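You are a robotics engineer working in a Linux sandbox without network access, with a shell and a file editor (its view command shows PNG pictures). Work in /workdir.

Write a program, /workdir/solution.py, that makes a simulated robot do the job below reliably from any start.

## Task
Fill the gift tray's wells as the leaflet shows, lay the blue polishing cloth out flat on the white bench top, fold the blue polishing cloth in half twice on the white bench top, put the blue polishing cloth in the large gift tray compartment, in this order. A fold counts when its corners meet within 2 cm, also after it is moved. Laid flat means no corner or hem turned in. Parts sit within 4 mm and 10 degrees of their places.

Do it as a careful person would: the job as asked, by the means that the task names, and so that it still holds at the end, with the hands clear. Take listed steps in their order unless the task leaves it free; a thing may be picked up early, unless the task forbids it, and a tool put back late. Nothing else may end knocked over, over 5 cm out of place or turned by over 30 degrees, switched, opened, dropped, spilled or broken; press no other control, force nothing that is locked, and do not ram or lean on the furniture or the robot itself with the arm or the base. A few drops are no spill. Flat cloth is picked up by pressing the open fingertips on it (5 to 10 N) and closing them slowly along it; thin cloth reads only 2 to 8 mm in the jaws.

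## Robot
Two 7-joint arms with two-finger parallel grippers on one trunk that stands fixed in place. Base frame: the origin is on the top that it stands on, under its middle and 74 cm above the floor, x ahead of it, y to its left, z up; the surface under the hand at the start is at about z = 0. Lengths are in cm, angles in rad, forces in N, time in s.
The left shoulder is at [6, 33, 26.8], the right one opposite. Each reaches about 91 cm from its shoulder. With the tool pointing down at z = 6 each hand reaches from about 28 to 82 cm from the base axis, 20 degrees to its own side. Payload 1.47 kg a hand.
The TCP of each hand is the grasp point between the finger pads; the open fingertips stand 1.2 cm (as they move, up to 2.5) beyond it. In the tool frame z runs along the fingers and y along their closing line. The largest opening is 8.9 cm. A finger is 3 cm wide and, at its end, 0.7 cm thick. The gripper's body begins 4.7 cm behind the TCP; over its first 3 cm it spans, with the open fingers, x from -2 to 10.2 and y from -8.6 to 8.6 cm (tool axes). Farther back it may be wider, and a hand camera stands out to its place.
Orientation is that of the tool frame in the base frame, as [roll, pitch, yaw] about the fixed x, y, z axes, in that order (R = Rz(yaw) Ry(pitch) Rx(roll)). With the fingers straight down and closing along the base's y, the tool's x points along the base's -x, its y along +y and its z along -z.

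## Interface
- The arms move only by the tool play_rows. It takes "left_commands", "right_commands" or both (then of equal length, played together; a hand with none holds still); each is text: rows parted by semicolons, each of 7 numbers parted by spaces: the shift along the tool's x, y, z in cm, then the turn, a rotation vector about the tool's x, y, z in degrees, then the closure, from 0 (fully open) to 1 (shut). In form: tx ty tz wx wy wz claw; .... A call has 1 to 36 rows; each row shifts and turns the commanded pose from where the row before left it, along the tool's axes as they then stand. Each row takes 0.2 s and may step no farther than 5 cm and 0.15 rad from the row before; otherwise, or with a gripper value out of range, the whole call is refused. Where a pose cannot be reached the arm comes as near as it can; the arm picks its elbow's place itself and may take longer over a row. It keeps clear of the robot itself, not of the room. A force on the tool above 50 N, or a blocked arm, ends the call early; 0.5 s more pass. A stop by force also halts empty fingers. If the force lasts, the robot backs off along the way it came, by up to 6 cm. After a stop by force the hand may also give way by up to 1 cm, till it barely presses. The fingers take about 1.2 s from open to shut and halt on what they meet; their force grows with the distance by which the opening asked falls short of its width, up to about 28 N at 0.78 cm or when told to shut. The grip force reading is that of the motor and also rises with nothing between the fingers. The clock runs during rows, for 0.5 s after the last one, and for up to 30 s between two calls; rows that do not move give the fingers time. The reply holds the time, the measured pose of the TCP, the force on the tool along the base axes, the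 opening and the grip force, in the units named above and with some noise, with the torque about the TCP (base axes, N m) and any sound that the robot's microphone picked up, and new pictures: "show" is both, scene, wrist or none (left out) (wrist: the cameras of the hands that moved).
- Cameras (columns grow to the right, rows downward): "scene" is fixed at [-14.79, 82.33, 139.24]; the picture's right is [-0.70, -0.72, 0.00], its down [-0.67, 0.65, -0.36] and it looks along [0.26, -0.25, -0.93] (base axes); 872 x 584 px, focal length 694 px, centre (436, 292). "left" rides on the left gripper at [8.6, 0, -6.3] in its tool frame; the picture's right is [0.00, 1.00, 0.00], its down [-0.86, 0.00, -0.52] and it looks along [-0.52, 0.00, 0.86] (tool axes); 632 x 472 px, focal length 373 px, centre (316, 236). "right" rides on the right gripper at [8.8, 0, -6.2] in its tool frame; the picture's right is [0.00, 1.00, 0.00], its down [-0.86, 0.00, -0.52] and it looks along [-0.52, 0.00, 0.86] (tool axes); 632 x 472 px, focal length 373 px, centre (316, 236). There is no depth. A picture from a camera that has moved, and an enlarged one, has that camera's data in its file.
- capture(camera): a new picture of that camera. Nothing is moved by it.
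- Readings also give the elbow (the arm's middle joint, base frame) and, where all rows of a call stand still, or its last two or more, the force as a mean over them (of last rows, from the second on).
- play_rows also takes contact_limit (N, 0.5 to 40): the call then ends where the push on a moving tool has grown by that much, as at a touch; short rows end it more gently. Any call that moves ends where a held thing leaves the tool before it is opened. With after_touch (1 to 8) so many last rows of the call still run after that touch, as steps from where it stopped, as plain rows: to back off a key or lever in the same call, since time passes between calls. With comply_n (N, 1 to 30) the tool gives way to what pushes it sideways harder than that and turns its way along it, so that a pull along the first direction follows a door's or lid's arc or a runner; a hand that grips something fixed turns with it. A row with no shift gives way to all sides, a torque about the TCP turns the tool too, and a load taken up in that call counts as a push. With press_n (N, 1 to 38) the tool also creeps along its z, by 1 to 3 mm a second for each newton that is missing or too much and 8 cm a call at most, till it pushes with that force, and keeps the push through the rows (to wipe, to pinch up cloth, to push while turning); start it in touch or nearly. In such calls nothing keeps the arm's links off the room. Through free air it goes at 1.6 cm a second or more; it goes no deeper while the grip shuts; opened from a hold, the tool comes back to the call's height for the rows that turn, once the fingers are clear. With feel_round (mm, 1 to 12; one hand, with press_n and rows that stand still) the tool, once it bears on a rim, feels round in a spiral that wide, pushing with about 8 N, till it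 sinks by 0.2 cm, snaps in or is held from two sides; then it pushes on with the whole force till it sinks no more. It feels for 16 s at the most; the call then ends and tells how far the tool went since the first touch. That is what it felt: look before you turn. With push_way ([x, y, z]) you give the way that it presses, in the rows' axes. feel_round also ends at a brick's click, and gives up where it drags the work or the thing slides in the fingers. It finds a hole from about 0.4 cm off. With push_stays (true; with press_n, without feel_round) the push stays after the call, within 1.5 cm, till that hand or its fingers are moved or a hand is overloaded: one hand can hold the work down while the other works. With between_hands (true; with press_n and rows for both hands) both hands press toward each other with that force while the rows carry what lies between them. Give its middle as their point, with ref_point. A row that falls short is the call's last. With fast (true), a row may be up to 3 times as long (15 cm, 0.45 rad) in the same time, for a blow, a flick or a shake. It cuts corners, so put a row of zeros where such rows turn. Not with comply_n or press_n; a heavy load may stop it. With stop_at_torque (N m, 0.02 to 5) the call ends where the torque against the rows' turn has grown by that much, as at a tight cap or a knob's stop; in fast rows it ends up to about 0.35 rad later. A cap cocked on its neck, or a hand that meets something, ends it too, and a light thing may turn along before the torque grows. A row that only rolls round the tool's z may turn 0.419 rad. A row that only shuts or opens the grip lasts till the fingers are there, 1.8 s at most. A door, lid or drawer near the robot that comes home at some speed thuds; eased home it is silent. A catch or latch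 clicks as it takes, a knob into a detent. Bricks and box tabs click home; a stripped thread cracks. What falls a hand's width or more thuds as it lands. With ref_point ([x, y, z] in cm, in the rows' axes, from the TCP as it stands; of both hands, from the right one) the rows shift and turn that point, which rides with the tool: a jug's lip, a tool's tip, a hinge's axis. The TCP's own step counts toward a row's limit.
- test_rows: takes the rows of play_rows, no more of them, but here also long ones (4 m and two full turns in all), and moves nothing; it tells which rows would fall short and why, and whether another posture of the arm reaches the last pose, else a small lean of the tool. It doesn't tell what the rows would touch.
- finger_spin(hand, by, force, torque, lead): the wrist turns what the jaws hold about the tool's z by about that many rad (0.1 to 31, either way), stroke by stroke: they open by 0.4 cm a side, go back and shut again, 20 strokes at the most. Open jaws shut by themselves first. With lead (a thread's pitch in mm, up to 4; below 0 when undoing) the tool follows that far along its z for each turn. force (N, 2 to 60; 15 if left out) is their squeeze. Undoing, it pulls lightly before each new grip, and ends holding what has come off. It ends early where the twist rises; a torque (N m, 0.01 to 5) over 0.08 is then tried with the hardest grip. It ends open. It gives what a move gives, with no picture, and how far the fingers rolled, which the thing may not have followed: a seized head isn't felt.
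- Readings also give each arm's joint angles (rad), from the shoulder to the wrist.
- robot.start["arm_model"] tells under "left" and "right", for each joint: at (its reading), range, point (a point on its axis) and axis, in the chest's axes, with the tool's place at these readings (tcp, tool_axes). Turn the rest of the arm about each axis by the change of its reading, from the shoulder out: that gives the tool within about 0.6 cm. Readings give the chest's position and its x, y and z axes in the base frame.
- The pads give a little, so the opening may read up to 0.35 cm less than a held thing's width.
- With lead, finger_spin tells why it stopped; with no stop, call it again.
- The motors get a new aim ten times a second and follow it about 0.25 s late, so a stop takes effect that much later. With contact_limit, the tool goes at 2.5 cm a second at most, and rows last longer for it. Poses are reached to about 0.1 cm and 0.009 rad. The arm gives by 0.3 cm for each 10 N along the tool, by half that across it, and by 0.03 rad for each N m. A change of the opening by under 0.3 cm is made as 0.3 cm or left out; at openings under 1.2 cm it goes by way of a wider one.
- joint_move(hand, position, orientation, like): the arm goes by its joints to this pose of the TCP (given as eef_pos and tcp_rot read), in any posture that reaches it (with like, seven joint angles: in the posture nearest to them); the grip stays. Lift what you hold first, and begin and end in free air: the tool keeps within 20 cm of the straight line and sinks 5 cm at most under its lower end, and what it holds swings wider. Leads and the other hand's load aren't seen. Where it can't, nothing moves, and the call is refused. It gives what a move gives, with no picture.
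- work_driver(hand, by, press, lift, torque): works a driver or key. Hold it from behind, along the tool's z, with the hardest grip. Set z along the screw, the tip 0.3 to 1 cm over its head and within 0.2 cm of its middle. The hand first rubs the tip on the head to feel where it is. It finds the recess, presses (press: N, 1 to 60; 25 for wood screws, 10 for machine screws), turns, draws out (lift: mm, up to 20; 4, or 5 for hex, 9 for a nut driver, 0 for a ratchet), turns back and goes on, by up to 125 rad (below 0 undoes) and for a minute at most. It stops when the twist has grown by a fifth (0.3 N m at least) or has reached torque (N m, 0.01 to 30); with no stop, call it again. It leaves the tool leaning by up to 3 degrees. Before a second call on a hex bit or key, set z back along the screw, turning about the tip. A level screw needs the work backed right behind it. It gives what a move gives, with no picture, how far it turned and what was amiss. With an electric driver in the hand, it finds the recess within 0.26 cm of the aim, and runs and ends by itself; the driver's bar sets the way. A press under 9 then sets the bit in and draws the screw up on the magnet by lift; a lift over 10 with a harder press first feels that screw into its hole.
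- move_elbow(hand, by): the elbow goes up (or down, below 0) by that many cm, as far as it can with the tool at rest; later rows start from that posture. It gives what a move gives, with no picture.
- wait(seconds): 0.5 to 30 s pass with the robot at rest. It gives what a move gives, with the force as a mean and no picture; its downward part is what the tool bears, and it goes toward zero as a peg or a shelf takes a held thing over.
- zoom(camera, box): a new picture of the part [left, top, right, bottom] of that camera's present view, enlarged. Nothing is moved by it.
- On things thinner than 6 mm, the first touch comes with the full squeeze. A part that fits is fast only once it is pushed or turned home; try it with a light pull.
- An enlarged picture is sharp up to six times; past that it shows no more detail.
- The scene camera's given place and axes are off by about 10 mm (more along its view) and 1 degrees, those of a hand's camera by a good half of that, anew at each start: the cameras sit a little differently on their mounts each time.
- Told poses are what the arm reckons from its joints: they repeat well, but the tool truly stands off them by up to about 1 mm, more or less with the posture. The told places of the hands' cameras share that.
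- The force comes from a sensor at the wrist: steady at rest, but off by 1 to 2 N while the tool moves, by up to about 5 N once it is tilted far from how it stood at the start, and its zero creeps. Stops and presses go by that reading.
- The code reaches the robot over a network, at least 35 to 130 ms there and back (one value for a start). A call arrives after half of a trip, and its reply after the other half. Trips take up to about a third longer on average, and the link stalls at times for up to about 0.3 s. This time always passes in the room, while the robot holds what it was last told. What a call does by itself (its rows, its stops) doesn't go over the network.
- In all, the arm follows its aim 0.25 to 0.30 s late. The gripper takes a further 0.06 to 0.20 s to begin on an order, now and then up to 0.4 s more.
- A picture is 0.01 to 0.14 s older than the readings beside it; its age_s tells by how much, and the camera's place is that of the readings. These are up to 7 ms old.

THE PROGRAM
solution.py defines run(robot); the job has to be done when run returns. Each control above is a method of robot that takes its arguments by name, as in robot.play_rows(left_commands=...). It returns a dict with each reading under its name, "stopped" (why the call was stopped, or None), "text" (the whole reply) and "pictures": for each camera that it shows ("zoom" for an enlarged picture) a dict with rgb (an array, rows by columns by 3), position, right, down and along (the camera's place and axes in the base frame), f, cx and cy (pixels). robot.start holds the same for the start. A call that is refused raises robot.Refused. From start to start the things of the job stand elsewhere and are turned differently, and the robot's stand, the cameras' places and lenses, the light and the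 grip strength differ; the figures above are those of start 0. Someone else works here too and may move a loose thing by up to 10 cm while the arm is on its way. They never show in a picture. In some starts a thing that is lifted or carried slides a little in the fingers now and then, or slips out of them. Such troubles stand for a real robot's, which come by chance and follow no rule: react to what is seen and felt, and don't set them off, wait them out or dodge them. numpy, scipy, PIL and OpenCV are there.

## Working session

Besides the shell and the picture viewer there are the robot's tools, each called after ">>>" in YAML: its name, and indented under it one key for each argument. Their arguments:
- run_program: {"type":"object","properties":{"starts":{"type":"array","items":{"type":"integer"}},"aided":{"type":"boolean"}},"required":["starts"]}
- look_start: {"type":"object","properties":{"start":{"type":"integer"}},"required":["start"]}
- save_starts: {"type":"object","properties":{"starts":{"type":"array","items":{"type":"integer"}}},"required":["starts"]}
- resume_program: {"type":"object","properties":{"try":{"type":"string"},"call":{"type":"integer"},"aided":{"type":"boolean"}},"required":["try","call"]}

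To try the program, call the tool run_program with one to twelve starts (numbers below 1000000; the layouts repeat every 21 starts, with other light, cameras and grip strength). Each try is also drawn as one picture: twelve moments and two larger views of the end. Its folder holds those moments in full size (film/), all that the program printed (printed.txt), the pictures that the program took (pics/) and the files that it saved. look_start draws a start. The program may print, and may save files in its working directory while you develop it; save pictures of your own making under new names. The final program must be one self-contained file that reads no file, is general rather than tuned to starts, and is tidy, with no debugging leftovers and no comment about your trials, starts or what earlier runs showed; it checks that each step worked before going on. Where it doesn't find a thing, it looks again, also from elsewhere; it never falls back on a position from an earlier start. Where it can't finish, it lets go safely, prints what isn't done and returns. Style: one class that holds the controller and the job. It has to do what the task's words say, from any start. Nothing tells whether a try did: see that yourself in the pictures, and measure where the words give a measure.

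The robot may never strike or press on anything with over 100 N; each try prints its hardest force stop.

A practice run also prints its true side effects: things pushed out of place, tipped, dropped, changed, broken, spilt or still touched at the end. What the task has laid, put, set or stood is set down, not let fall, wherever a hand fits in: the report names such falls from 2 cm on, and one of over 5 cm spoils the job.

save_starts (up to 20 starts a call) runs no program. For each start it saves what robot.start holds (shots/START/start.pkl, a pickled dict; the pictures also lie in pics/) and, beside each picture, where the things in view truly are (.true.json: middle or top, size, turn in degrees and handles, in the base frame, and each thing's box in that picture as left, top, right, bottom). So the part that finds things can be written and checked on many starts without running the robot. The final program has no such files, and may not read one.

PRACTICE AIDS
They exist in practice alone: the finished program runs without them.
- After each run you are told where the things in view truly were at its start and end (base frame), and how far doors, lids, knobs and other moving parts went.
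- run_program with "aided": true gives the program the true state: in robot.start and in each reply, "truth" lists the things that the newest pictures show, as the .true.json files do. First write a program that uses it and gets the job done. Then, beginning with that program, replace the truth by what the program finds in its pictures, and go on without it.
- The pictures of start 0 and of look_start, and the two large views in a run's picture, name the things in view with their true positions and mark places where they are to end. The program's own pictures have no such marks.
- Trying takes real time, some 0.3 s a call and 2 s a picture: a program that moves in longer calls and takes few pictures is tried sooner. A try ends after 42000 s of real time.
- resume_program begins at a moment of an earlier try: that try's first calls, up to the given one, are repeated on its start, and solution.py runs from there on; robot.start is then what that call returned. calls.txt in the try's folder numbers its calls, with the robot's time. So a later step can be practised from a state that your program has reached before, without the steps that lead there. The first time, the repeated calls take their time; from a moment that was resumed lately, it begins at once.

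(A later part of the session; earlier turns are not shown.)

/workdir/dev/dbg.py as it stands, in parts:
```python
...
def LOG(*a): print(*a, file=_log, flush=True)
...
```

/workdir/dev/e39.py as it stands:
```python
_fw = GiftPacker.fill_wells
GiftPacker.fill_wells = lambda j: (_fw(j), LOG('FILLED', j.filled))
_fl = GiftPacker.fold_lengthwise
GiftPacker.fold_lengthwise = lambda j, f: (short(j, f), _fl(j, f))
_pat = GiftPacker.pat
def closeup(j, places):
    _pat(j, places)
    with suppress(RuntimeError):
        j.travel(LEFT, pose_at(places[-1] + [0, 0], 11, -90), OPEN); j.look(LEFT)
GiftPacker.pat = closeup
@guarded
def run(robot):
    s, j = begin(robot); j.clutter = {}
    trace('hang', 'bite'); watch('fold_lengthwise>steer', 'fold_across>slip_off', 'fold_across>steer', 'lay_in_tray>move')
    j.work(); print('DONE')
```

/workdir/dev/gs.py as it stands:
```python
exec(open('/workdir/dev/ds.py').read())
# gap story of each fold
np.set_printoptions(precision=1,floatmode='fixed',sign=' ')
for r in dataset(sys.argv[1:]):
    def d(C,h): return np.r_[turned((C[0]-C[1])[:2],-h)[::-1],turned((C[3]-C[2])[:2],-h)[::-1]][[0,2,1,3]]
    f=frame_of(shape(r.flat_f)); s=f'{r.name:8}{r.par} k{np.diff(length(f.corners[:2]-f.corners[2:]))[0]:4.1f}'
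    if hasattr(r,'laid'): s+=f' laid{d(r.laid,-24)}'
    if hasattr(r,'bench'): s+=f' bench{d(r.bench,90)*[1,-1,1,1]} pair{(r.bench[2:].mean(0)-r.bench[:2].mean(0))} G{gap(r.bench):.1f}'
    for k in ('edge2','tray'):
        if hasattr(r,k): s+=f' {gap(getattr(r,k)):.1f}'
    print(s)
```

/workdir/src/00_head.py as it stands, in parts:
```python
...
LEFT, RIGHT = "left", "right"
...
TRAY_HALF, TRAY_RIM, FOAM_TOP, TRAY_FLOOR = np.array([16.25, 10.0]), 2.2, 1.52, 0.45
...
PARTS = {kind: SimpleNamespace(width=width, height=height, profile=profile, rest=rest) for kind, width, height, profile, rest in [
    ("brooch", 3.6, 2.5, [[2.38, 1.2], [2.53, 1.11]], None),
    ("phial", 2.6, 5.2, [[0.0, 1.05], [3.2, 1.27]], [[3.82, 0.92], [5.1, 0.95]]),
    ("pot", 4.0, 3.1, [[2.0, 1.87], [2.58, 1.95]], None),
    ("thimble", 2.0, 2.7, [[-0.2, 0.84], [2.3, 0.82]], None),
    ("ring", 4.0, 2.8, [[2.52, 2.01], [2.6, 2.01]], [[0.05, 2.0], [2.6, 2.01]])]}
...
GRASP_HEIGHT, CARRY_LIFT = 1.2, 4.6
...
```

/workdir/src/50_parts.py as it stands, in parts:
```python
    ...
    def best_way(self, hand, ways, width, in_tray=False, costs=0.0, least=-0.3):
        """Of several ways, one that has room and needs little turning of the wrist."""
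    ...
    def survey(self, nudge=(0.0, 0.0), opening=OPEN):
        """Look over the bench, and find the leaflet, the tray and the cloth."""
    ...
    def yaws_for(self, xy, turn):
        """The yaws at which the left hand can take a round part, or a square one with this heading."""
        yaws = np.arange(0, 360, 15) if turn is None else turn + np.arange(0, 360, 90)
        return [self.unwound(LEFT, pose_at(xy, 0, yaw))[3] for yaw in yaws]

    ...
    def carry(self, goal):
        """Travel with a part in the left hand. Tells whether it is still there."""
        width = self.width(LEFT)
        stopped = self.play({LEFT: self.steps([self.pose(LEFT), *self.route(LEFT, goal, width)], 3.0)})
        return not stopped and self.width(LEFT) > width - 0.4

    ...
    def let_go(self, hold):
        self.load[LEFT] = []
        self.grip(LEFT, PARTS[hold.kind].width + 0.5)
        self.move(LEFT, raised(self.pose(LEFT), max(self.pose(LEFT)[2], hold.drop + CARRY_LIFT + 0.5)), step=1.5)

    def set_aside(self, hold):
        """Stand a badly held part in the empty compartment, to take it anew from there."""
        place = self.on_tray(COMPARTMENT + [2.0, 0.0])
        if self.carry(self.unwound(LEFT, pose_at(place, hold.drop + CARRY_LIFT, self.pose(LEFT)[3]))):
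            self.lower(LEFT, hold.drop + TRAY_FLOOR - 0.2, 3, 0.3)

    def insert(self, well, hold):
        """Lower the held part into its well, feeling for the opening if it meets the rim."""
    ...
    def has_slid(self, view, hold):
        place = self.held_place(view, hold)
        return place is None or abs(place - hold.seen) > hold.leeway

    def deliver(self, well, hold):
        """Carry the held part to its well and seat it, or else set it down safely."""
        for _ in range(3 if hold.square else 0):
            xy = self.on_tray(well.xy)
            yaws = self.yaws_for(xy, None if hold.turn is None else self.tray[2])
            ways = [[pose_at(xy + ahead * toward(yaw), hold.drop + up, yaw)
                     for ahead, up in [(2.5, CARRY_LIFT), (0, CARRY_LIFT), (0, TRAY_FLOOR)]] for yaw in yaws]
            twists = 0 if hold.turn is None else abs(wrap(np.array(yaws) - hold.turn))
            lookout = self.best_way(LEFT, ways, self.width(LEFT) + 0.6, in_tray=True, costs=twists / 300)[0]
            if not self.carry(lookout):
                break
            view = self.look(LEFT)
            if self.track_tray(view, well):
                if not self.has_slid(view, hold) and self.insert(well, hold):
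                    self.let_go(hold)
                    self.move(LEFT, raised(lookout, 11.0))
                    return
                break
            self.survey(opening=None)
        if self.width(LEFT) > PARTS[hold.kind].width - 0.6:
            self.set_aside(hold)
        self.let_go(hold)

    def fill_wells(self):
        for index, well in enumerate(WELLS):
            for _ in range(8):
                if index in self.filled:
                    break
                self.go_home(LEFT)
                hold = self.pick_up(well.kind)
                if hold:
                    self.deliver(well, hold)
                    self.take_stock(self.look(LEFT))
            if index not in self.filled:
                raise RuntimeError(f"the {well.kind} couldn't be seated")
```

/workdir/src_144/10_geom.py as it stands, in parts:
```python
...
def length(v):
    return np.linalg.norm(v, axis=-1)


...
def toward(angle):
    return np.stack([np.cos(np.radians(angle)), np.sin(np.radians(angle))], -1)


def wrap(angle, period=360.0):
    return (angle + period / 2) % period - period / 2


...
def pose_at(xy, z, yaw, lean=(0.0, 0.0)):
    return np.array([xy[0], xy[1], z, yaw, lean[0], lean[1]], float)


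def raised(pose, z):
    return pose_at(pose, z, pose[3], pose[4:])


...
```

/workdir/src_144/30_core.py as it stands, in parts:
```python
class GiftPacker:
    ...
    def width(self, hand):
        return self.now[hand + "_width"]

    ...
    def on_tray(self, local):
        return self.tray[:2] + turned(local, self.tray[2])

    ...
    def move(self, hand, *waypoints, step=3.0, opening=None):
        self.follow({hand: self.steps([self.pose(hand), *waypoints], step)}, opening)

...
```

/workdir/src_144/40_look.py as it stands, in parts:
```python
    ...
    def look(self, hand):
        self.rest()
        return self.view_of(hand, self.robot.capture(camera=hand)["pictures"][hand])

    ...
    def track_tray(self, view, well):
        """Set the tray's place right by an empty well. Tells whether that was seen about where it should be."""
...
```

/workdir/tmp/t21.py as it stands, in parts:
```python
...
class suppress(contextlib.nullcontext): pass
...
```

>>> resume_program:
  try: "096_start60"
  call: 155
  aided: true

```text
start 60: the program ran to its end; ended at 352 s after 68 calls; force stops 0; side effects: none; picture: runs/145_start60/film.png
truly, at the start (base frame, cm): gift tray middle [14.7, 68.6, 1.1], turned -81.0 degrees; napkin ring middle [48.5, 38.5, 1.4], turned -78.0 degrees; thimble middle [37.7, 27.0, 1.4], turned -66.0 degrees; napkin ring middle [36.2, 68.7, 1.4], turned -73.0 degrees; pill pot middle [38.9, 44.3, 1.6], turned -122.0 degrees; polish phial middle [30.5, 49.9, 2.6], turned -78.0 degrees; brooch mount middle [13.7, 90.0, 1.3], turned -102.0 degrees; blue polishing cloth middle [19.5, 44.7, 1.6], its own corners [[13.7, 49.4, 0.1], [9.6, 43.4, 1.0], [29.2, 41.0, 0.1], [22.7, 53.4, 0.1]], 26% lying open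; white bench top top [29.6, 19.2, 0.0], turned -90.0 degrees; large gift tray compartment top [8.5, 67.6, 0.4], turned -81.0 degrees; yellow t-shirt middle [19.9, -7.1, 3.2], its own corners (two of the hem, then the upper outer ends) [[12.0, -7.5, 0.1], [19.2, -6.7, 0.1], [24.8, -16.9, 0.1], [14.4, 0.6, 0.1]], the middle of its top edge [28.3, -9.3, 0.5], 20% lying open
truly, at the end (base frame, cm): gift tray middle [14.8, 68.6, 1.1], turned -81.0 degrees; napkin ring middle [22.3, 63.3, 1.9], turned -99.0 degrees; thimble middle [21.2, 69.5, 1.9], turned -66.0 degrees; napkin ring middle [20.3, 75.9, 1.9], turned -103.0 degrees; polish phial middle [27.4, 70.6, 3.1], turned -71.0 degrees; brooch mount middle [28.3, 64.2, 1.8], turned -81.0 degrees; blue polishing cloth middle [19.5, 44.7, 1.6], its own corners [[13.7, 49.4, 0.1], [9.6, 43.4, 1.0], [29.2, 41.0, 0.1], [22.7, 53.4, 0.1]], 26% lying open; white bench top top [29.6, 19.2, 0.0], turned -90.0 degrees; large gift tray compartment top [8.6, 67.6, 0.4], turned -81.0 degrees; yellow t-shirt middle [19.9, -7.1, 3.2], its own corners (two of the hem, then the upper outer ends) [[12.0, -7.5, 0.1], [19.2, -6.7, 0.1], [24.8, -16.9, 0.1], [14.4, 0.6, 0.1]], the middle of its top edge [28.3, -9.3, 0.5], 20% lying open; leaflet middle [50.6, 73.0, 13.3], turned -89.0 degrees
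DONE
```

```bash
cd /workdir && cat > tmp/e.py <<'EOF'
s=open('src/50_parts.py').read()
a=s.index('    def deliver(self'); b=s.index('    def fill_wells(')
new='''    def seat(self, well, hold):
        """Carry the held part to its well and leave it there. Tells whether it went in."""
        for _ in range(3):
            xy = self.on_tray(well.xy)
            yaws = self.yaws_for(xy, None if hold.turn is None else self.tray[2])
            ways = [[pose_at(xy + ahead * toward(yaw), hold.drop + up, yaw)
                     for ahead, up in [(2.5, CARRY_LIFT), (0, CARRY_LIFT), (0, TRAY_FLOOR)]] for yaw in yaws]
            twists = 0 if hold.turn is None else abs(wrap(np.array(yaws) - hold.turn))
            lookout = self.best_way(LEFT, ways, self.width(LEFT) + 0.6, in_tray=True, costs=twists / 300)[0]
            if not self.carry(lookout):
                break
            view = self.look(LEFT)
            if self.track_tray(view, well):
                if self.has_slid(view, hold) or not self.insert(well, hold):
                    break
                self.let_go(hold)
                self.move(LEFT, raised(lookout, 11.0))
                return True
            self.survey(opening=None)
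        return False

    def deliver(self, well, hold):
        """Seat the held part, or else set it down safely."""
        with suppress(RuntimeError):
            if hold.square and self.seat(well, hold):
                return
        if self.width(LEFT) > PARTS[hold.kind].width - 0.6:
            self.set_aside(hold)
        self.let_go(hold)

'''
open('src/50_parts.py','w').write(s[:a]+new+s[b:])
s=open('dev/e39.py').read()
a=s.index('_pat = '); b=s.index('@guarded')
s=s[:a]+'''_stk = stacked_tips
def stacked_tips(view, xy):
    r = _stk(view, xy); t = np.vstack([xy, r]); LOG('STACK %.2f' % length(t - t[:, None]).max(), (r - xy).ravel(), xy); return r
'''+s[b:]
open('dev/e39.py','w').write(s)
EOF
python3 tmp/e.py; sh mk.sh dev/e39.py; cp -r src src_146
```

```text
(no output)
```

>>> run_program:
  starts: [112,113,114,115,116,117,118,119,120,121,122,123]
  aided: true

```text
start 112: the program ran to its end; ended at 758 s after 389 calls; force stops 0; side effects: none; picture: runs/146_start112/film.png
truly, at the start (base frame, cm): gift tray middle [20.7, 79.8, 1.1], turned -89.0 degrees; napkin ring middle [35.0, 50.8, 1.4], turned -63.0 degrees; thimble middle [33.5, 27.1, 1.4], turned -67.0 degrees; napkin ring middle [31.0, 58.5, 1.4], turned -74.0 degrees; pill pot middle [44.1, 35.2, 1.6], turned -70.0 degrees; polish phial middle [38.5, 60.0, 2.6], turned -85.0 degrees; brooch mount middle [5.2, 96.3, 1.3], turned -58.0 degrees; blue polishing cloth middle [19.5, 44.7, 1.6], its own corners [[13.6, 49.4, 0.1], [9.6, 43.4, 1.0], [29.2, 41.0, 0.1], [22.7, 53.4, 0.1]], 26% lying open; white bench top top [29.6, 19.2, 0.0], turned -90.0 degrees; large gift tray compartment top [14.4, 79.7, 0.4], turned -89.0 degrees; yellow t-shirt middle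 [19.9, -7.1, 3.2], its own corners (two of the hem, then the upper outer ends) [[12.0, -7.5, 0.1], [19.2, -6.7, 0.1], [24.8, -16.9, 0.1], [14.4, 0.6, 0.1]], the middle of its top edge [28.3, -9.3, 0.5], 20% lying open
truly, at the end (base frame, cm): gift tray middle [20.7, 79.8, 1.1], turned -89.0 degrees; napkin ring middle [27.1, 86.4, 1.9], turned -77.0 degrees; thimble middle [27.2, 79.9, 1.9], turned -67.0 degrees; napkin ring middle [27.4, 73.7, 1.9], turned -89.0 degrees; pill pot middle [33.2, 86.6, 2.1], turned -160.0 degrees; polish phial middle [33.3, 80.1, 3.1], turned -84.0 degrees; brooch mount middle [33.5, 73.6, 1.8], turned -89.0 degrees; blue polishing cloth middle [14.7, 80.4, 0.8], its own corners [[8.6, 73.1, 0.7], [8.5, 73.0, 0.6], [8.6, 73.2, 1.2], [7.9, 73.4, 1.1]], 27% lying open; large gift tray compartment top [14.4, 79.7, 0.4], turned -89.0 degrees; yellow t-shirt middle [19.9, -7.1, 3.2], its own corners (two of the hem, then the upper outer ends) [[12.0, -7.5, 0.1], [19.2, -6.7, 0.1], [24.8, -16.9, 0.1], [14.4, 0.6, 0.1]], the middle of its top edge [28.3, -9.3, 0.5], 20% lying open; leaflet middle [52.7, 68.7, 13.3], turned -90.0 degrees
DONE

start 113: the program ran to its end; ended at 1063 s after 520 calls; force stops 0; side effects: none; picture: runs/146_start113/film.png
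truly, at the start (base frame, cm): gift tray middle [14.2, 80.4, 1.1], turned -94.0 degrees; napkin ring middle [25.6, 55.0, 1.4], turned -91.0 degrees; thimble middle [38.7, 29.5, 1.4], turned -56.0 degrees; napkin ring middle [37.0, 64.5, 1.4], turned -52.0 degrees; pill pot middle [31.5, 32.2, 1.6], turned -99.0 degrees; polish phial middle [35.2, 48.3, 2.6], turned -126.0 degrees; brooch mount middle [14.2, 96.0, 1.3], turned -99.0 degrees; blue polishing cloth middle [19.5, 44.7, 1.6], its own corners [[13.7, 49.4, 0.1], [9.6, 43.4, 1.0], [29.2, 41.0, 0.1], [22.7, 53.4, 0.1]], 26% lying open; white bench top top [29.6, 19.2, 0.0], turned -90.0 degrees; large gift tray compartment top [8.0, 80.9, 0.4], turned -94.0 degrees; yellow t-shirt middle [19.9, -7.1, 3.2], its own corners (two of the hem, then the upper outer ends) [[12.0, -7.5, 0.1], [19.2, -6.7, 0.1], [24.8, -16.9, 0.1], [14.4, 0.6, 0.1]], the middle of its top edge [28.3, -9.3, 0.5], 20% lying open
truly, at the end (base frame, cm): gift tray middle [14.2, 80.4, 1.1], turned -94.0 degrees; napkin ring middle [21.4, 86.2, 1.9], turned -120.0 degrees; thimble middle [20.9, 79.9, 1.9], turned -70.0 degrees; napkin ring middle [20.4, 73.5, 1.9], turned -67.0 degrees; pill pot middle [27.4, 85.7, 2.1], turned 156.0 degrees; polish phial middle [26.9, 79.4, 3.1], turned -126.0 degrees; brooch mount middle [26.4, 73.0, 1.8], turned -95.0 degrees; blue polishing cloth middle [8.1, 81.4, 0.9], its own corners [[1.8, 74.3, 0.9], [1.6, 74.4, 0.6], [1.3, 74.6, 1.3], [1.0, 74.3, 1.4]], 25% lying open; large gift tray compartment top [8.0, 80.9, 0.4], turned -94.0 degrees; yellow t-shirt middle [19.9, -7.1, 3.2], its own corners (two of the hem, then the upper outer ends) [[12.0, -7.5, 0.1], [19.2, -6.7, 0.1], [24.8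, -16.9, 0.1], [14.4, 0.6, 0.1]], the middle of its top edge [28.3, -9.3, 0.5], 20% lying open; leaflet middle [51.9, 72.7, 13.3], turned -87.0 degrees
DONE

start 114: the program ran to its end; ended at 2527 s after 1181 calls; force stops 0; side effects: none; picture: runs/146_start114/film.png
truly, at the start (base frame, cm): gift tray middle [15.0, 74.0, 1.1], turned -75.0 degrees; napkin ring middle [31.2, 50.0, 1.4], turned -95.0 degrees; thimble middle [34.2, 33.5, 1.4], turned -115.0 degrees; napkin ring middle [37.9, 64.7, 1.4], turned -90.0 degrees; pill pot middle [38.3, 43.2, 1.6], turned -102.0 degrees; polish phial middle [49.6, 45.0, 2.6], turned -76.0 degrees; brooch mount middle [24.7, 98.0, 1.3], turned -74.0 degrees; blue polishing cloth middle [19.5, 44.7, 1.6], its own corners [[13.7, 49.4, 0.1], [9.6, 43.4, 1.0], [29.2, 41.0, 0.1], [22.7, 53.4, 0.1]], 26% lying open; white bench top top [29.6, 19.2, 0.0], turned -90.0 degrees; large gift tray compartment top [9.0, 72.4, 0.4], turned -75.0 degrees; yellow t-shirt middle [19.9, -7.1, 3.2], its own corners (two of the hem, then the upper outer ends) [[12.0, -7.5, 0.1], [19.2, -6.7, 0.1], [24.8, -16.9, 0.1], [14.4, 0.6, 0.1]], the middle of its top edge [28.3, -9.3, 0.5], 20% lying open
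truly, at the end (base frame, cm): gift tray middle [15.0, 73.9, 1.1], turned -75.0 degrees; napkin ring middle [23.1, 69.4, 1.9], turned -99.0 degrees; thimble middle [21.3, 75.6, 1.9], turned -115.0 degrees; napkin ring middle [19.8, 81.8, 1.9], turned -104.0 degrees; pill pot middle [25.7, 83.4, 2.1], turned -177.0 degrees; polish phial middle [27.3, 77.3, 3.1], turned -61.0 degrees; brooch mount middle [28.9, 71.0, 1.8], turned -75.0 degrees; blue polishing cloth middle [9.5, 71.8, 1.1], its own corners [[1.5, 77.7, 0.8], [1.5, 77.4, 1.0], [1.2, 76.6, 1.8], [2.5, 77.0, 0.6]], 26% lying open; large gift tray compartment top [9.0, 72.3, 0.4], turned -75.0 degrees; yellow t-shirt middle [19.9, -7.1, 3.2], its own corners (two of the hem, then the upper outer ends) [[12.0, -7.5, 0.1], [19.2, -6.7, 0.1], [24.8, -16.9, 0.1], [14.4, 0.6, 0.1]], the middle of its top edge [28.3, -9.3, 0.5], 20% lying open; leaflet middle [52.5, 71.6, 13.3], turned -87.0 degrees
DONE

start 115: the program ran to its end; ended at 1027 s after 545 calls; force stops 0; side effects: none; picture: runs/146_start115/film.png
truly, at the start (base frame, cm): gift tray middle [24.9, 80.3, 1.1], turned -89.0 degrees; napkin ring middle [33.2, 41.3, 1.4], turned -97.0 degrees; thimble middle [40.9, 29.3, 1.4], turned -88.0 degrees; napkin ring middle [31.5, 56.0, 1.4], turned -83.0 degrees; pill pot middle [44.9, 37.1, 1.6], turned -89.0 degrees; polish phial middle [38.7, 61.1, 2.6], turned -83.0 degrees; brooch mount middle [12.9, 96.8, 1.3], turned -71.0 degrees; blue polishing cloth middle [19.5, 44.7, 1.6], its own corners [[13.6, 49.4, 0.1], [9.6, 43.4, 1.0], [29.2, 41.0, 0.1], [22.7, 53.4, 0.1]], 26% lying open; white bench top top [29.6, 19.2, 0.0], turned -90.0 degrees; large gift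 tray compartment top [18.6, 80.2, 0.4], turned -89.0 degrees; yellow t-shirt middle [19.9, -7.1, 3.2], its own corners (two of the hem, then the upper outer ends) [[12.0, -7.5, 0.1], [19.2, -6.7, 0.1], [24.8, -16.9, 0.1], [14.4, 0.6, 0.1]], the middle of its top edge [28.3, -9.3, 0.5], 20% lying open
truly, at the end (base frame, cm): gift tray middle [24.9, 80.2, 1.1], turned -89.0 degrees; napkin ring middle [31.4, 86.7, 1.9], turned -98.0 degrees; thimble middle [31.4, 80.3, 1.9], turned -103.0 degrees; napkin ring middle [31.6, 73.9, 1.9], turned -166.0 degrees; pill pot middle [37.6, 86.8, 2.1], turned -145.0 degrees; polish phial middle [37.7, 80.4, 3.1], turned -83.0 degrees; brooch mount middle [37.7, 73.9, 1.8], turned -90.0 degrees; blue polishing cloth middle [18.8, 80.9, 0.8], its own corners [[12.4, 73.8, 0.6], [12.2, 73.8, 0.6], [12.8, 73.4, 1.3], [12.4, 73.7, 1.3]], 26% lying open; large gift tray compartment top [18.6, 80.2, 0.4], turned -89.0 degrees; yellow t-shirt middle [19.9, -7.1, 3.2], its own corners (two of the hem, then the upper outer ends) [[12.0, -7.5, 0.1], [19.2, -6.7, 0.1], [24.8, -16.9, 0.1], [14.4, 0.6, 0.1]], the middle of its top edge [28.3, -9.3, 0.5], 20% lying open; leaflet middle [53.1, 67.6, 13.3], turned -89.0 degrees
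DONE

start 116: the program ran to its end; ended at 2937 s after 1404 calls; force stops 0; side effects: none; picture: runs/146_start116/film.png
truly, at the start (base frame, cm): gift tray middle [15.0, 78.2, 1.1], turned -91.0 degrees; napkin ring middle [26.8, 54.3, 1.4], turned -104.0 degrees; thimble middle [33.0, 47.3, 1.4], turned -53.0 degrees; napkin ring middle [35.7, 69.5, 1.4], turned -110.0 degrees; pill pot middle [29.1, 33.1, 1.6], turned -98.0 degrees; polish phial middle [34.8, 62.6, 2.6], turned -94.0 degrees; brooch mount middle [25.1, 95.2, 1.3], turned -101.0 degrees; blue polishing cloth middle [19.5, 44.7, 1.6], its own corners [[13.7, 49.4, 0.1], [9.6, 43.4, 1.0], [29.2, 41.0, 0.1], [22.7, 53.4, 0.1]], 26% lying open; white bench top top [29.6, 19.2, 0.0], turned -90.0 degrees; large gift tray compartment top [8.7, 78.4, 0.4], turned -91.0 degrees; yellow t-shirt middle [19.9, -7.1, 3.2], its own corners (two of the hem, then the upper outer ends) [[12.0, -7.5, 0.1], [19.2, -6.7, 0.1], [24.8, -16.9, 0.1], [14.4, 0.6, 0.1]], the middle of its top edge [28.3, -9.3, 0.5], 20% lying open
truly, at the end (base frame, cm): gift tray middle [15.1, 78.2, 1.1], turned -91.0 degrees; napkin ring middle [21.7, 84.4, 1.9], turned -114.0 degrees; thimble middle [21.7, 78.1, 1.9], turned -68.0 degrees; napkin ring middle [21.6, 71.7, 1.9], turned -110.0 degrees; pill pot middle [27.9, 84.4, 2.1], turned -99.0 degrees; polish phial middle [27.7, 77.9, 3.1], turned -94.0 degrees; brooch mount middle [27.6, 71.5, 1.8], turned -91.0 degrees; blue polishing cloth middle [9.5, 78.2, 1.0], its own corners [[2.1, 72.0, 0.9], [2.3, 71.6, 0.9], [2.5, 72.1, 1.2], [2.2, 72.6, 1.3]], 25% lying open; large gift tray compartment top [8.8, 78.3, 0.4], turned -91.0 degrees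; yellow t-shirt middle [19.9, -7.1, 3.2], its own corners (two of the hem, then the upper outer ends) [[12.0, -7.5, 0.1], [19.2, -6.7, 0.1], [24.8, -16.9, 0.1], [14.4, 0.6, 0.1]], the middle of its top edge [28.3, -9.3, 0.5], 20% lying open; leaflet middle [52.1, 68.8, 13.3], turned -87.0 degrees
DONE

start 117: the program ran to its end; ended at 1226 s after 622 calls; force stops 0; side effects: none; picture: runs/146_start117/film.png
truly, at the start (base frame, cm): gift tray middle [14.8, 70.1, 1.1], turned -89.0 degrees; napkin ring middle [46.3, 39.4, 1.4], turned -96.0 degrees; thimble middle [34.2, 31.3, 1.4], turned -99.0 degrees; napkin ring middle [29.3, 53.7, 1.4], turned -64.0 degrees; pill pot middle [37.3, 43.7, 1.6], turned -57.0 degrees; polish phial middle [38.7, 61.4, 2.6], turned -96.0 degrees; brooch mount middle [22.2, 87.4, 1.3], turned -58.0 degrees; blue polishing cloth middle [19.5, 44.7, 1.6], its own corners [[13.6, 49.4, 0.1], [9.6, 43.4, 1.0], [29.2, 41.0, 0.1], [22.7, 53.4, 0.1]], 26% lying open; white bench top top [29.6, 19.2, 0.0], turned -90.0 degrees; large gift tray compartment top [8.5, 70.0, 0.4], turned -89.0 degrees; yellow t-shirt middle [19.9, -7.1, 3.2], its own corners (two of the hem, then the upper outer ends) [[12.0, -7.5, 0.1], [19.2, -6.7, 0.1], [24.8, -16.9, 0.1], [14.4, 0.6, 0.1]], the middle of its top edge [28.3, -9.3, 0.5], 20% lying open
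truly, at the end (base frame, cm): gift tray middle [14.8, 70.1, 1.1], turned -89.0 degrees; napkin ring middle [21.5, 63.8, 1.9], turned -112.0 degrees; thimble middle [21.5, 70.2, 1.9], turned -114.0 degrees; napkin ring middle [21.4, 76.6, 1.9], turned -79.0 degrees; pill pot middle [27.5, 76.6, 2.1], turned -147.0 degrees; polish phial middle [27.5, 70.2, 3.1], turned -95.0 degrees; brooch mount middle [27.6, 63.8, 1.8], turned -89.0 degrees; blue polishing cloth middle [8.8, 69.7, 1.1], its own corners [[3.1, 76.7, 0.7], [1.6, 75.9, 1.7], [1.4, 76.5, 0.9], [2.2, 76.4, 0.6]], 26% lying open; white bench top top [29.6, 19.2, 0.0], turned -90.0 degrees; large gift tray compartment top [8.6, 70.0, 0.4], turned -89.0 degrees; yellow t-shirt middle [19.9, -7.1, 3.2], its own corners (two of the hem, then the upper outer ends) [[12.0, -7.5, 0.1], [19.2, -6.7, 0.1], [24.8, -16.9, 0.1], [14.4, 0.6, 0.1]], the middle of its top edge [28.3, -9.3, 0.5], 20% lying open; leaflet middle [52.6, 72.6, 13.3], turned -91.0 degrees
DONE

start 118: the program ran to its end; ended at 3940 s after 1796 calls; force stops 0; side effects: none; picture: runs/146_start118/film.png
truly, at the start (base frame, cm): gift tray middle [22.8, 80.4, 1.1], turned -95.0 degrees; napkin ring middle [29.4, 58.1, 1.4], turned -91.0 degrees; thimble middle [32.0, 25.1, 1.4], turned -76.0 degrees; napkin ring middle [34.8, 64.9, 1.4], turned -70.0 degrees; pill pot middle [42.9, 38.7, 1.6], turned -109.0 degrees; polish phial middle [43.1, 45.4, 2.6], turned -81.0 degrees; brooch mount middle [11.8, 95.6, 1.3], turned -85.0 degrees; blue polishing cloth middle [19.5, 44.7, 1.6], its own corners [[13.6, 49.4, 0.1], [9.6, 43.4, 1.0], [29.2, 41.0, 0.1], [22.7, 53.4, 0.1]], 26% lying open; white bench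 top top [29.6, 19.2, 0.0], turned -90.0 degrees; large gift tray compartment top [16.6, 80.9, 0.4], turned -95.0 degrees; yellow t-shirt middle [19.9, -7.1, 3.2], its own corners (two of the hem, then the upper outer ends) [[12.0, -7.5, 0.1], [19.2, -6.7, 0.1], [24.8, -16.9, 0.1], [14.4, 0.6, 0.1]], the middle of its top edge [28.3, -9.3, 0.5], 20% lying open
truly, at the end (base frame, cm): gift tray middle [22.9, 80.4, 1.1], turned -95.0 degrees; napkin ring middle [28.9, 73.4, 1.9], turned -106.0 degrees; thimble middle [29.5, 79.8, 1.9], turned -91.0 degrees; napkin ring middle [30.0, 86.2, 1.9], turned -117.0 degrees; pill pot middle [36.1, 85.8, 2.1], turned 146.0 degrees; polish phial middle [35.6, 79.3, 3.1], turned -82.0 degrees; brooch mount middle [35.0, 73.0, 1.8], turned -95.0 degrees; blue polishing cloth middle [34.5, 22.9, 0.2], its own corners [[15.8, 14.4, 0.1], [42.6, 5.0, 1.5], [52.8, 31.0, 0.7], [26.3, 41.1, 0.8]], 97% lying open; white bench top top [29.6, 19.2, 0.0], turned -90.0 degrees; large gift tray compartment top [16.7, 80.9, 0.4], turned -95.0 degrees; yellow t-shirt middle [19.9, -7.1, 3.2], its own corners (two of the hem, then the upper outer ends) [[12.0, -7.5, 0.1], [19.2, -6.7, 0.1], [24.8, -16.9, 0.1], [14.4, 0.6, 0.1]], the middle of its top edge [28.3, -9.3, 0.5], 20% lying open; leaflet middle [52.1, 73.4, 13.3], turned -92.0 degrees
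FAIL RuntimeError("the cloth couldn't be laid flat")

start 119: the program ran to its end; ended at 1654 s after 798 calls; force stops 0; side effects: none; picture: runs/146_start119/film.png
truly, at the start (base frame, cm): gift tray middle [14.9, 71.1, 1.1], turned -92.0 degrees; napkin ring middle [36.1, 49.4, 1.4], turned -109.0 degrees; thimble middle [30.4, 24.3, 1.4], turned -89.0 degrees; napkin ring middle [36.3, 67.4, 1.4], turned -83.0 degrees; pill pot middle [30.4, 31.7, 1.6], turned -124.0 degrees; polish phial middle [35.7, 58.0, 2.6], turned -80.0 degrees; brooch mount middle [3.9, 86.7, 1.3], turned -104.0 degrees; blue polishing cloth middle [19.5, 44.7, 1.6], its own corners [[13.7, 49.4, 0.1], [9.6, 43.4, 1.0], [29.2, 41.0, 0.1], [22.7, 53.4, 0.1]], 26% lying open; white bench top top [29.6, 19.2, 0.0], turned -90.0 degrees; large gift tray compartment top [8.7, 71.3, 0.4], turned -92.0 degrees; yellow t-shirt middle [19.9, -7.1, 3.2], its own corners (two of the hem, then the upper outer ends) [[12.0, -7.5, 0.1], [19.2, -6.7, 0.1], [24.8, -16.9, 0.1], [14.4, 0.6, 0.1]], the middle of its top edge [28.3, -9.3, 0.5], 20% lying open
truly, at the end (base frame, cm): gift tray middle [15.0, 71.1, 1.1], turned -92.0 degrees; napkin ring middle [21.4, 64.5, 1.9], turned -125.0 degrees; thimble middle [21.5, 70.9, 1.9], turned -104.0 degrees; napkin ring middle [21.8, 77.4, 1.9], turned -144.0 degrees; pill pot middle [27.9, 77.1, 2.1], turned -140.0 degrees; polish phial middle [27.7, 70.7, 3.1], turned -80.0 degrees; brooch mount middle [27.5, 64.3, 1.8], turned -92.0 degrees; blue polishing cloth middle [9.0, 70.9, 1.3], its own corners [[3.7, 78.4, 0.6], [2.1, 77.4, 1.7], [2.5, 78.5, 1.0], [3.0, 77.9, 0.6]], 25% lying open; white bench top top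 [29.6, 19.2, 0.0], turned -90.0 degrees; large gift tray compartment top [8.7, 71.3, 0.4], turned -92.0 degrees; yellow t-shirt middle [19.9, -7.1, 3.2], its own corners (two of the hem, then the upper outer ends) [[12.0, -7.5, 0.1], [19.2, -6.7, 0.1], [24.8, -16.9, 0.1], [14.4, 0.6, 0.1]], the middle of its top edge [28.3, -9.3, 0.5], 20% lying open; leaflet middle [51.6, 63.0, 13.3], turned -90.0 degrees
DONE

start 120: the program ran to its end; ended at 3840 s after 1737 calls; force stops 0; side effects: none; picture: runs/146_start120/film.png
truly, at the start (base frame, cm): gift tray middle [16.4, 70.4, 1.1], turned -87.0 degrees; napkin ring middle [34.5, 51.3, 1.4], turned -61.0 degrees; thimble middle [36.1, 44.8, 1.4], turned -70.0 degrees; napkin ring middle [38.1, 69.9, 1.4], turned -86.0 degrees; pill pot middle [26.1, 32.1, 1.6], turned -68.0 degrees; polish phial middle [37.9, 59.2, 2.6], turned -89.0 degrees; brooch mount middle [9.1, 94.3, 1.3], turned -89.0 degrees; blue polishing cloth middle [19.5, 44.7, 1.6], its own corners [[13.6, 49.4, 0.1], [9.6, 43.4, 1.0], [29.2, 41.0, 0.1], [22.7, 53.4, 0.1]], 26% lying open; white bench top top [29.6, 19.2, 0.0], turned -90.0 degrees; large gift tray compartment top [10.1, 70.1, 0.4], turned -87.0 degrees; yellow t-shirt middle [19.9, -7.1, 3.2], its own corners (two of the hem, then the upper outer ends) [[12.0, -7.5, 0.1], [19.2, -6.7, 0.1], [24.8, -16.9, 0.1], [14.4, 0.6, 0.1]], the middle of its top edge [28.3, -9.3, 0.5], 20% lying open
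truly, at the end (base frame, cm): gift tray middle [16.4, 70.4, 1.1], turned -87.0 degrees; napkin ring middle [23.3, 64.4, 1.9], turned -78.0 degrees; thimble middle [23.0, 70.8, 1.9], turned -38.0 degrees; napkin ring middle [22.7, 77.1, 1.9], turned -114.0 degrees; pill pot middle [28.7, 77.4, 2.1], turned -157.0 degrees; polish phial middle [29.1, 71.0, 3.1], turned -89.0 degrees; brooch mount middle [29.4, 64.6, 1.8], turned -87.0 degrees; blue polishing cloth middle [10.7, 69.4, 1.1], its own corners [[3.7, 76.3, 0.9], [5.2, 74.8, 1.1], [4.0, 76.1, 0.8], [3.9, 75.8, 1.1]], 25% lying open; white bench top top [29.6, 19.2, 0.0], turned -90.0 degrees; large gift tray compartment top [10.2, 70.1, 0.4], turned -87.0 degrees; yellow t-shirt middle [19.9, -7.1, 3.2], its own corners (two of the hem, then the upper outer ends) [[12.0, -7.5, 0.1], [19.2, -6.7, 0.1], [24.8, -16.9, 0.1], [14.4, 0.6, 0.1]], the middle of its top edge [28.3, -9.3, 0.5], 20% lying open; leaflet middle [52.1, 72.2, 13.3], turned -88.0 degrees
DONE

start 121: the program ran to its end; ended at 1984 s after 918 calls; force stops 0; side effects: none; picture: runs/146_start121/film.png
truly, at the start (base frame, cm): gift tray middle [16.3, 73.0, 1.1], turned -93.0 degrees; napkin ring middle [37.5, 50.2, 1.4], turned -75.0 degrees; thimble middle [35.0, 39.5, 1.4], turned -111.0 degrees; napkin ring middle [25.9, 58.0, 1.4], turned -98.0 degrees; pill pot middle [29.4, 51.1, 1.6], turned -95.0 degrees; polish phial middle [38.1, 60.3, 2.6], turned -76.0 degrees; brooch mount middle [20.4, 88.4, 1.3], turned -129.0 degrees; blue polishing cloth middle [19.5, 44.7, 1.6], its own corners [[13.7, 49.4, 0.1], [9.6, 43.4, 1.0], [29.2, 41.0, 0.1], [22.7, 53.4, 0.1]], 26% lying open; white bench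 top top [29.6, 19.2, 0.0], turned -90.0 degrees; large gift tray compartment top [10.0, 73.3, 0.4], turned -93.0 degrees; yellow t-shirt middle [19.9, -7.1, 3.2], its own corners (two of the hem, then the upper outer ends) [[12.0, -7.5, 0.1], [19.2, -6.7, 0.1], [24.8, -16.9, 0.1], [14.4, 0.6, 0.1]], the middle of its top edge [28.3, -9.3, 0.5], 20% lying open
truly, at the end (base frame, cm): gift tray middle [10.8, 74.6, 1.1], turned -93.0 degrees; napkin ring middle [17.1, 67.8, 1.9], turned -105.0 degrees; thimble middle [17.3, 74.3, 1.9], turned -111.0 degrees; napkin ring middle [17.7, 80.7, 1.9], turned -113.0 degrees; pill pot middle [23.9, 80.3, 2.1], turned 161.0 degrees; polish phial middle [23.5, 73.9, 3.1], turned -77.0 degrees; brooch mount middle [23.0, 67.4, 1.8], turned -93.0 degrees; blue polishing cloth middle [5.0, 74.9, 0.9], its own corners [[-1.9, 81.7, 0.7], [-2.1, 81.4, 0.7], [-2.4, 81.0, 1.0], [-1.1, 81.8, 0.6]], 27% lying open; white bench top top [29.6, 19.2, 0.0], turned -90.0 degrees; large gift tray compartment top [4.5, 75.0, 0.4], turned -93.0 degrees; yellow t-shirt middle [19.9, -7.1, 3.2], its own corners (two of the hem, then the upper outer ends) [[12.0, -7.5, 0.1], [19.2, -6.7, 0.1], [24.8, -16.9, 0.1], [14.4, 0.6, 0.1]], the middle of its top edge [28.3, -9.3, 0.5], 20% lying open; leaflet middle [51.7, 71.3, 13.3], turned -92.0 degrees
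DONE

start 122: the program ran to its end; ended at 1732 s after 794 calls; force stops 0; side effects: none; picture: runs/146_start122/film.png
truly, at the start (base frame, cm): gift tray middle [15.7, 76.9, 1.1], turned -93.0 degrees; napkin ring middle [45.7, 46.1, 1.4], turned -96.0 degrees; thimble middle [33.5, 24.6, 1.4], turned -91.0 degrees; napkin ring middle [30.7, 56.6, 1.4], turned -63.0 degrees; pill pot middle [37.7, 43.9, 1.6], turned -99.0 degrees; polish phial middle [39.3, 59.9, 2.6], turned -77.0 degrees; brooch mount middle [25.5, 94.2, 1.3], turned -112.0 degrees; blue polishing cloth middle [19.5, 44.7, 1.6], its own corners [[13.7, 49.4, 0.1], [9.6, 43.4, 1.0], [29.2, 41.0, 0.1], [22.7, 53.4, 0.1]], 26% lying open; white bench top top [29.6, 19.2, 0.0], turned -90.0 degrees; large gift tray compartment top [9.5, 77.3, 0.4], turned -93.0 degrees; yellow t-shirt middle [19.9, -7.1, 3.2], its own corners (two of the hem, then the upper outer ends) [[12.0, -7.5, 0.1], [19.2, -6.7, 0.1], [24.8, -16.9, 0.1], [14.4, 0.6, 0.1]], the middle of its top edge [28.3, -9.3, 0.5], 20% lying open
truly, at the end (base frame, cm): gift tray middle [15.8, 76.9, 1.1], turned -93.0 degrees; napkin ring middle [22.1, 70.1, 1.9], turned -66.0 degrees; blue polishing cloth middle [33.0, 28.5, 0.2], its own corners [[13.8, 22.3, 0.3], [39.4, 9.6, 0.7], [52.0, 34.9, 0.1], [26.9, 46.5, 0.1]], 97% lying open; white bench top top [29.6, 19.2, 0.0], turned -90.0 degrees; large gift tray compartment top [9.5, 77.2, 0.4], turned -93.0 degrees; yellow t-shirt middle [19.9, -7.1, 3.2], its own corners (two of the hem, then the upper outer ends) [[12.0, -7.5, 0.1], [19.2, -6.7, 0.1], [24.8, -16.9, 0.1], [14.4, 0.6, 0.1]], the middle of its top edge [28.3, -9.3, 0.5], 20%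 lying open; leaflet middle [52.7, 74.1, 13.3], turned -91.0 degrees
FAIL Refused('row 1 steps farther than a row can; nothing moved')

start 123: the program ran to its end; ended at 905 s after 470 calls; force stops 0; side effects: none; picture: runs/146_start123/film.png
truly, at the start (base frame, cm): gift tray middle [14.7, 68.6, 1.1], turned -81.0 degrees; napkin ring middle [48.5, 38.5, 1.4], turned -78.0 degrees; thimble middle [37.7, 27.0, 1.4], turned -66.0 degrees; napkin ring middle [36.2, 68.7, 1.4], turned -73.0 degrees; pill pot middle [38.9, 44.3, 1.6], turned -122.0 degrees; polish phial middle [30.5, 49.9, 2.6], turned -78.0 degrees; brooch mount middle [13.7, 90.0, 1.3], turned -102.0 degrees; blue polishing cloth middle [19.5, 44.7, 1.6], its own corners [[13.7, 49.4, 0.1], [9.6, 43.4, 1.0], [29.2, 41.0, 0.1], [22.7, 53.4, 0.1]], 26% lying open; white bench top top [29.6, 19.2, 0.0], turned -90.0 degrees; large gift tray compartment top [8.5, 67.6, 0.4], turned -81.0 degrees; yellow t-shirt middle [19.9, -7.1, 3.2], its own corners (two of the hem, then the upper outer ends) [[12.0, -7.5, 0.1], [19.2, -6.7, 0.1], [24.8, -16.9, 0.1], [14.4, 0.6, 0.1]], the middle of its top edge [28.3, -9.3, 0.5], 20% lying open
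truly, at the end (base frame, cm): gift tray middle [14.7, 68.7, 1.1], turned -81.0 degrees; napkin ring middle [22.3, 63.4, 1.9], turned -78.0 degrees; thimble middle [21.3, 69.8, 1.9], turned -67.0 degrees; napkin ring middle [20.3, 76.1, 1.9], turned -87.0 degrees; pill pot middle [26.3, 77.0, 2.1], turned 178.0 degrees; polish phial middle [27.3, 70.7, 3.1], turned -78.0 degrees; brooch mount middle [28.4, 64.2, 1.8], turned -81.0 degrees; blue polishing cloth middle [9.3, 67.3, 0.9], its own corners [[2.0, 73.4, 0.6], [2.0, 72.6, 1.0], [1.8, 73.3, 1.1], [1.6, 73.2, 1.1]], 26% lying open; white bench top top [29.6, 19.2, 0.0], turned -90.0 degrees; large gift tray compartment top [8.6, 67.7, 0.4], turned -81.0 degrees; yellow t-shirt middle [19.9, -7.1, 3.2], its own corners (two of the hem, then the upper outer ends) [[12.0, -7.5, 0.1], [19.2, -6.7, 0.1], [24.8, -16.9, 0.1], [14.4, 0.6, 0.1]], the middle of its top edge [28.3, -9.3, 0.5], 20% lying open; leaflet middle [51.5, 72.4, 13.3], turned -87.0 degrees
DONE
```

```bash
cd /workdir; python3 dev/gs.py '146_*'; for d in runs/146_*; do echo "== $d"; grep -h "STACK\|RAISE\|FAIL\|SHORT" $d/log.txt | grep -v "no room\|couldn't be pinched\|slipped" | cut -c1-150; done; grep -A25 FAIL runs/146_start122/log.txt | cut -c1-200
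```

```text
146_112 shsh k-0.3 laid[ 0.1  0.2 -0.1 -0.5] bench[-0.1 -0.2 -0.1 -0.2] pair[ 0.8 -0.2  0.3] G1.0 1.3 0.9
146_113 shsh k-0.6 laid[-0.0  0.2 -0.1 -0.4] bench[-0.1 -0.2  0.0 -0.3] pair[ 0.8 -0.2  0.8] G1.3 1.8 1.0
146_114 hshs k 2.4 laid[-0.5  0.1 -0.8 -0.6]
146_114 shsh k-0.6 laid[ 0.2  0.4 -1.3 -1.0]
146_114 shsh k 0.8 laid[ 1.7  0.5 -1.2 -0.0] bench[ 0.9 -0.3 -1.0 -0.0] pair[ 0.5  0.6  0.4] G1.6 1.9 1.8
146_115 shsh k 0.2 laid[ 0.1  0.8  0.2 -0.0] bench[ 0.0 -0.4 -0.1  0.3] pair[ 0.1  0.2  0.6] G0.8 1.5 1.0
146_116 shsh k-0.2 laid[ 0.4  1.0  0.0 -0.0] bench[ 0.2 -0.2  0.5  0.3] pair[ 0.1 -0.4  0.5] G1.0 1.1 1.1
146_117 shsh k 1.1 laid[ 0.5  0.9 -0.2 -0.3]
146_117 hshs k 1.1 laid[-0.6  0.5 -1.1 -0.1] bench[-0.1 -0.4 -1.2 -0.4] pair[-0.0  0.8  0.7] G1.7 2.0 2.0
146_118 shsh k 0.4
146_118 hshs k 1.8 laid[-0.8  0.0 -0.2 -1.2]
146_118 shsh k 0.7 laid[ 1.8  1.4 -2.0 -3.0]
146_119 shsh k 1.0 laid[ 0.5  0.9 -0.1 -0.7]
146_119 hshs k 1.6 laid[-0.4  0.1 -0.4 -0.0] bench[-0.4 -0.8 -0.9 -0.3] pair[ 0.2  0.5  0.8] G1.8 2.4 2.2
146_120 hshs k 1.8 laid[-0.7  0.3  2.2 -0.7] bench[-1.2 -0.2  0.9 -0.2] pair[ 1.0  0.8  0.0] G2.1 2.1 2.1
146_121 shsh k-1.6 laid[-0.6 -0.1 -0.4 -0.4]
146_121 shsh k 0.8 laid[ 0.2  1.0 -1.6 -0.1] bench[ 0.2 -0.1 -1.1 -0.0] pair[ 0.3  0.6  0.3] G1.4 2.1 1.6
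146_122 shsh k 0.7 laid[ 1.0  0.3 -0.1 -0.7]
146_123 hshs k 0.5 laid[ 0.2  0.0 -0.1 -0.4] bench[ 0.0 -0.4 -0.7 -0.3] pair[ 0.3 -0.3  0.3] G0.8 0.8 0.9
== runs/146_start112
SHORT c3 0.2 z0.3 | c0 0.1 z0.3 | c1 0.1 z0.1 | c2 0.3 z0.1
STACK 1.19 [ 1.   -0.65  1.15 -0.15  1.15 -0.15  1.05 -0.1 ] [21.78 58.07]
== runs/146_start113
SHORT c3 -0.0 z0.4 | c0 -0.1 z1.1 | c1 0.3 z0.6 | c2 0.4 z0.3
STACK 1.29 [1.05 0.2  1.25 0.3  1.2  0.4  1.05 0.5 ] [21.39 57.62]
== runs/146_start114
SHORT c2 0.1 z0.1 | c1 0.8 z0.9 | c0 0.4 z1.0 | c3 0.5 z0.7
STACK 1.65 [ 0.9  -0.35  1.65 -0.1   1.6  -0.    1.5   0.05] [20.95 56.96]
    !! RAISE the cloth's corners don't meet run>run>work>pack_cloth>fold_across
SHORT c3 0.6 z0.9 | c0 -0.3 z0.1 | c1 0.2 z0.1 | c2 0.2 z0.4
STACK 1.95 [ 0.9  -1.55  0.95  0.3   0.95  0.3   0.85  0.4 ] [21.28 57.43]
    !! RAISE the cloth's corners don't meet run>run>work>pack_cloth>fold_across
SHORT c1 0.7 z0.8 | c0 0.0 z0.8 | c3 -0.0 z0.8 | c2 -0.3 z0.1
STACK 0.84 [ 0.4  -0.15  0.8   0.25  0.8   0.25  0.7   0.35] [21.42 57.22]
== runs/146_start115
SHORT c3 0.6 z0.8 | c0 0.0 z1.1 | c1 0.1 z0.1 | c2 0.5 z0.1
STACK 0.60 [ 0.25  0.15  0.6  -0.05  0.5   0.1   0.15  0.35] [22.14 57.34]
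== runs/146_start116
    !! RAISE stopped in row 4 (left hand): the held thing left the tool; the commanded pose is now the measured one spread_cloth>open_out>draw_out>ste
SHORT c3 0.6 z0.8 | c0 0.2 z0.1 | c1 0.1 z0.1 | c2 -0.0 z0.1
STACK 0.67 [ 0.5  -0.3   0.65 -0.15  0.5   0.25  0.45  0.3 ] [22.45 57.02]
== runs/146_start117
SHORT c3 0.3 z0.7 | c0 0.2 z0.1 | c1 -0.1 z0.5 | c2 0.2 z0.1
STACK 1.61 [ 1.55 -0.2   1.5  -0.4   1.4  -0.15  0.1   0.4 ] [21.48 56.9 ]
    !! RAISE the cloth's corners don't meet run>run>work>pack_cloth>fold_across
SHORT c2 0.6 z0.9 | c3 0.4 z0.8 | c0 -0.3 z0.1 | c1 0.4 z0.6
STACK 0.96 [ 0.4  -0.2   0.75  0.55  0.7   0.65  0.6   0.7 ] [21.66 56.99]
== runs/146_start118
SHORT c1 0.5 z1.1 | c0 -0.0 z0.1 | c3 0.3 z0.3 | c2 1.0 z0.1
    !! RAISE the right hand fell short of its goal bite>touch_down>travel>move>follow
SHORT c2 -0.3 z0.6 | c1 0.5 z1.8 | c0 0.2 z0.1 | c3 0.8 z0.6
    !! RAISE stopped in row 16 (left hand): the arm was blocked (arm near the other arm); the commanded pose is now the measured one pack_cloth><lambd
SHORT c3 0.3 z0.8 | c0 -0.0 z0.9 | c1 2.4 z0.1 | c2 0.7 z0.1
STACK 3.60 [ 1.5  -3.2   1.65 -3.2   0.7  -0.05  0.6   0.05] [22.06 57.71]
    !! RAISE the cloth's corners don't meet run>run>work>pack_cloth>fold_across
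    !! RAISE the cloth couldn't be laid flat run>run>work>pack_cloth>spread_cloth
    !! RAISE the cloth couldn't be laid flat run>run>work>pack_cloth>spread_cloth
FAIL Traceback (most recent call last):
== runs/146_start119
SHORT c1 0.3 z0.4 | c2 0.3 z1.1 | c3 -0.1 z0.1 | c0 0.5 z0.9
STACK 1.90 [ 0.95 -1.05  1.1  -1.35  0.35  0.3   0.25  0.35] [21.62 57.33]
    !! RAISE the cloth's corners don't meet run>run>work>pack_cloth>fold_across
SHORT c2 -0.1 z0.7 | c3 0.6 z0.8 | c0 -0.3 z0.8 | c1 0.1 z0.9
STACK 1.30 [ 0.35 -0.15  1.2   0.5   1.2   0.5   1.05  0.6 ] [21.36 57.44]
== runs/146_start120
    !! RAISE stopped in row 19 (right hand): the held thing left the tool; the commanded pose is now the measured one open_out>hang>steer>follow
    !! RAISE stopped in row 3 (left hand): the held thing left the tool; the commanded pose is now the measured one lay_by_hem>hang>steer>follow
SHORT c0 0.2 z1.3 | c1 2.3 z2.3 | c2 -0.4 z0.1 | c3 0.1 z0.1
STACK 0.92 [0.65 0.25 0.85 0.35 0.8  0.45 0.75 0.5 ] [21.46 56.63]
== runs/146_start121
SHORT c3 0.8 z0.7 | c0 0.3 z0.1 | c1 -0.2 z0.1 | c2 0.5 z0.1
STACK 1.70 [ 0.55 -0.4   1.2  -0.8   0.85 -0.05 -0.    0.4 ] [21.66 57.48]
    !! RAISE the cloth's corners don't meet run>run>work>pack_cloth>fold_across
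SHORT c1 0.4 z0.8 | c0 0.7 z0.3 | c3 0.5 z0.6 | c2 0.2 z0.9
STACK 0.56 [0.35 0.1  0.5  0.25 0.5  0.25 0.4  0.3 ] [21.58 57.81]
== runs/146_start122
SHORT c3 0.3 z0.8 | c0 -0.0 z0.2 | c1 -0.0 z0.5 | c2 0.4 z0.1
STACK 1.66 [ 0.85 -1.05  1.15 -1.2   0.55  0.25  0.5   0.3 ] [21.31 57.84]
    !! RAISE the cloth's corners don't meet run>run>work>pack_cloth>fold_across
FAIL Traceback (most recent call last):
== runs/146_start123
SHORT c2 0.3 z0.8 | c3 0.5 z1.1 | c0 -0.5 z0.4 | c1 0.1 z0.1
STACK 1.10 [ 0.95 -0.45  0.85 -0.2   0.35  0.35  0.25  0.4 ] [21.06 55.35]
FAIL Traceback (most recent call last):
  File "solution.py", line 1708, in run
    try: f(robot)
         ~^^^^^^^
  File "solution.py", line 1772, in run
    j.work(); print('DONE')
    ~~~~~~^^
  File "solution.py", line 1634, in work
    return self.pack_cloth(tolerance)
           ~~~~~~~~~~~~~~~^^^^^^^^^^^
  File "solution.py", line 1614, in pack_cloth
    frame = self.spread_cloth()
  File "solution.py", line 1457, in spread_cloth
    (self.lay_again if layings else self.open_out)(cloth)
    ~~~~~~~~~~~~~~~~~~~~~~~~~~~~~~~~~~~~~~~~~~~~~~^^^^^^^
  File "solution.py", line 1322, in lay_again
    if self.bite(corners, {hand: LANE[2] - 90 - 45 * SIDE[hand] for hand in SIDE}):
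       ~~~~~~~~~^^^^^^^^^^^^^^^^^^^^^^^^^^^^^^^^^^^^^^^^^^^^^^^^^^^^^^^^^^^^^^^^^^
  File "solution.py", line 1697, in g
    r = f(*a, **k)
  File "solution.py", line 1175, in bite
    self.touch_down(tips, yaws, depth, opening, opening / 2, hover)
    ~~~~~~~~~~~~~~~^^^^^^^^^^^^^^^^^^^^^^^^^^^^^^^^^^^^^^^^^^^^^^^^
  File "solution.py", line 1159, in touch_down
    self.play({hand: np.linspace(way[1], shifted(way[1], z=-1.5), 6) for hand, way in ways.items()}, contact_limit=3)
    ~~~~~~~~~^^^^^^^^^^^^^^^^^^^^^^^^^^^^^^^^^^^^^^^^^^^^^^^^^^^^^^^^^^^^^^^^^^^^^^^^^^^^^^^^^^^^^^^^^^^^^^^^^^^^^^^^
```

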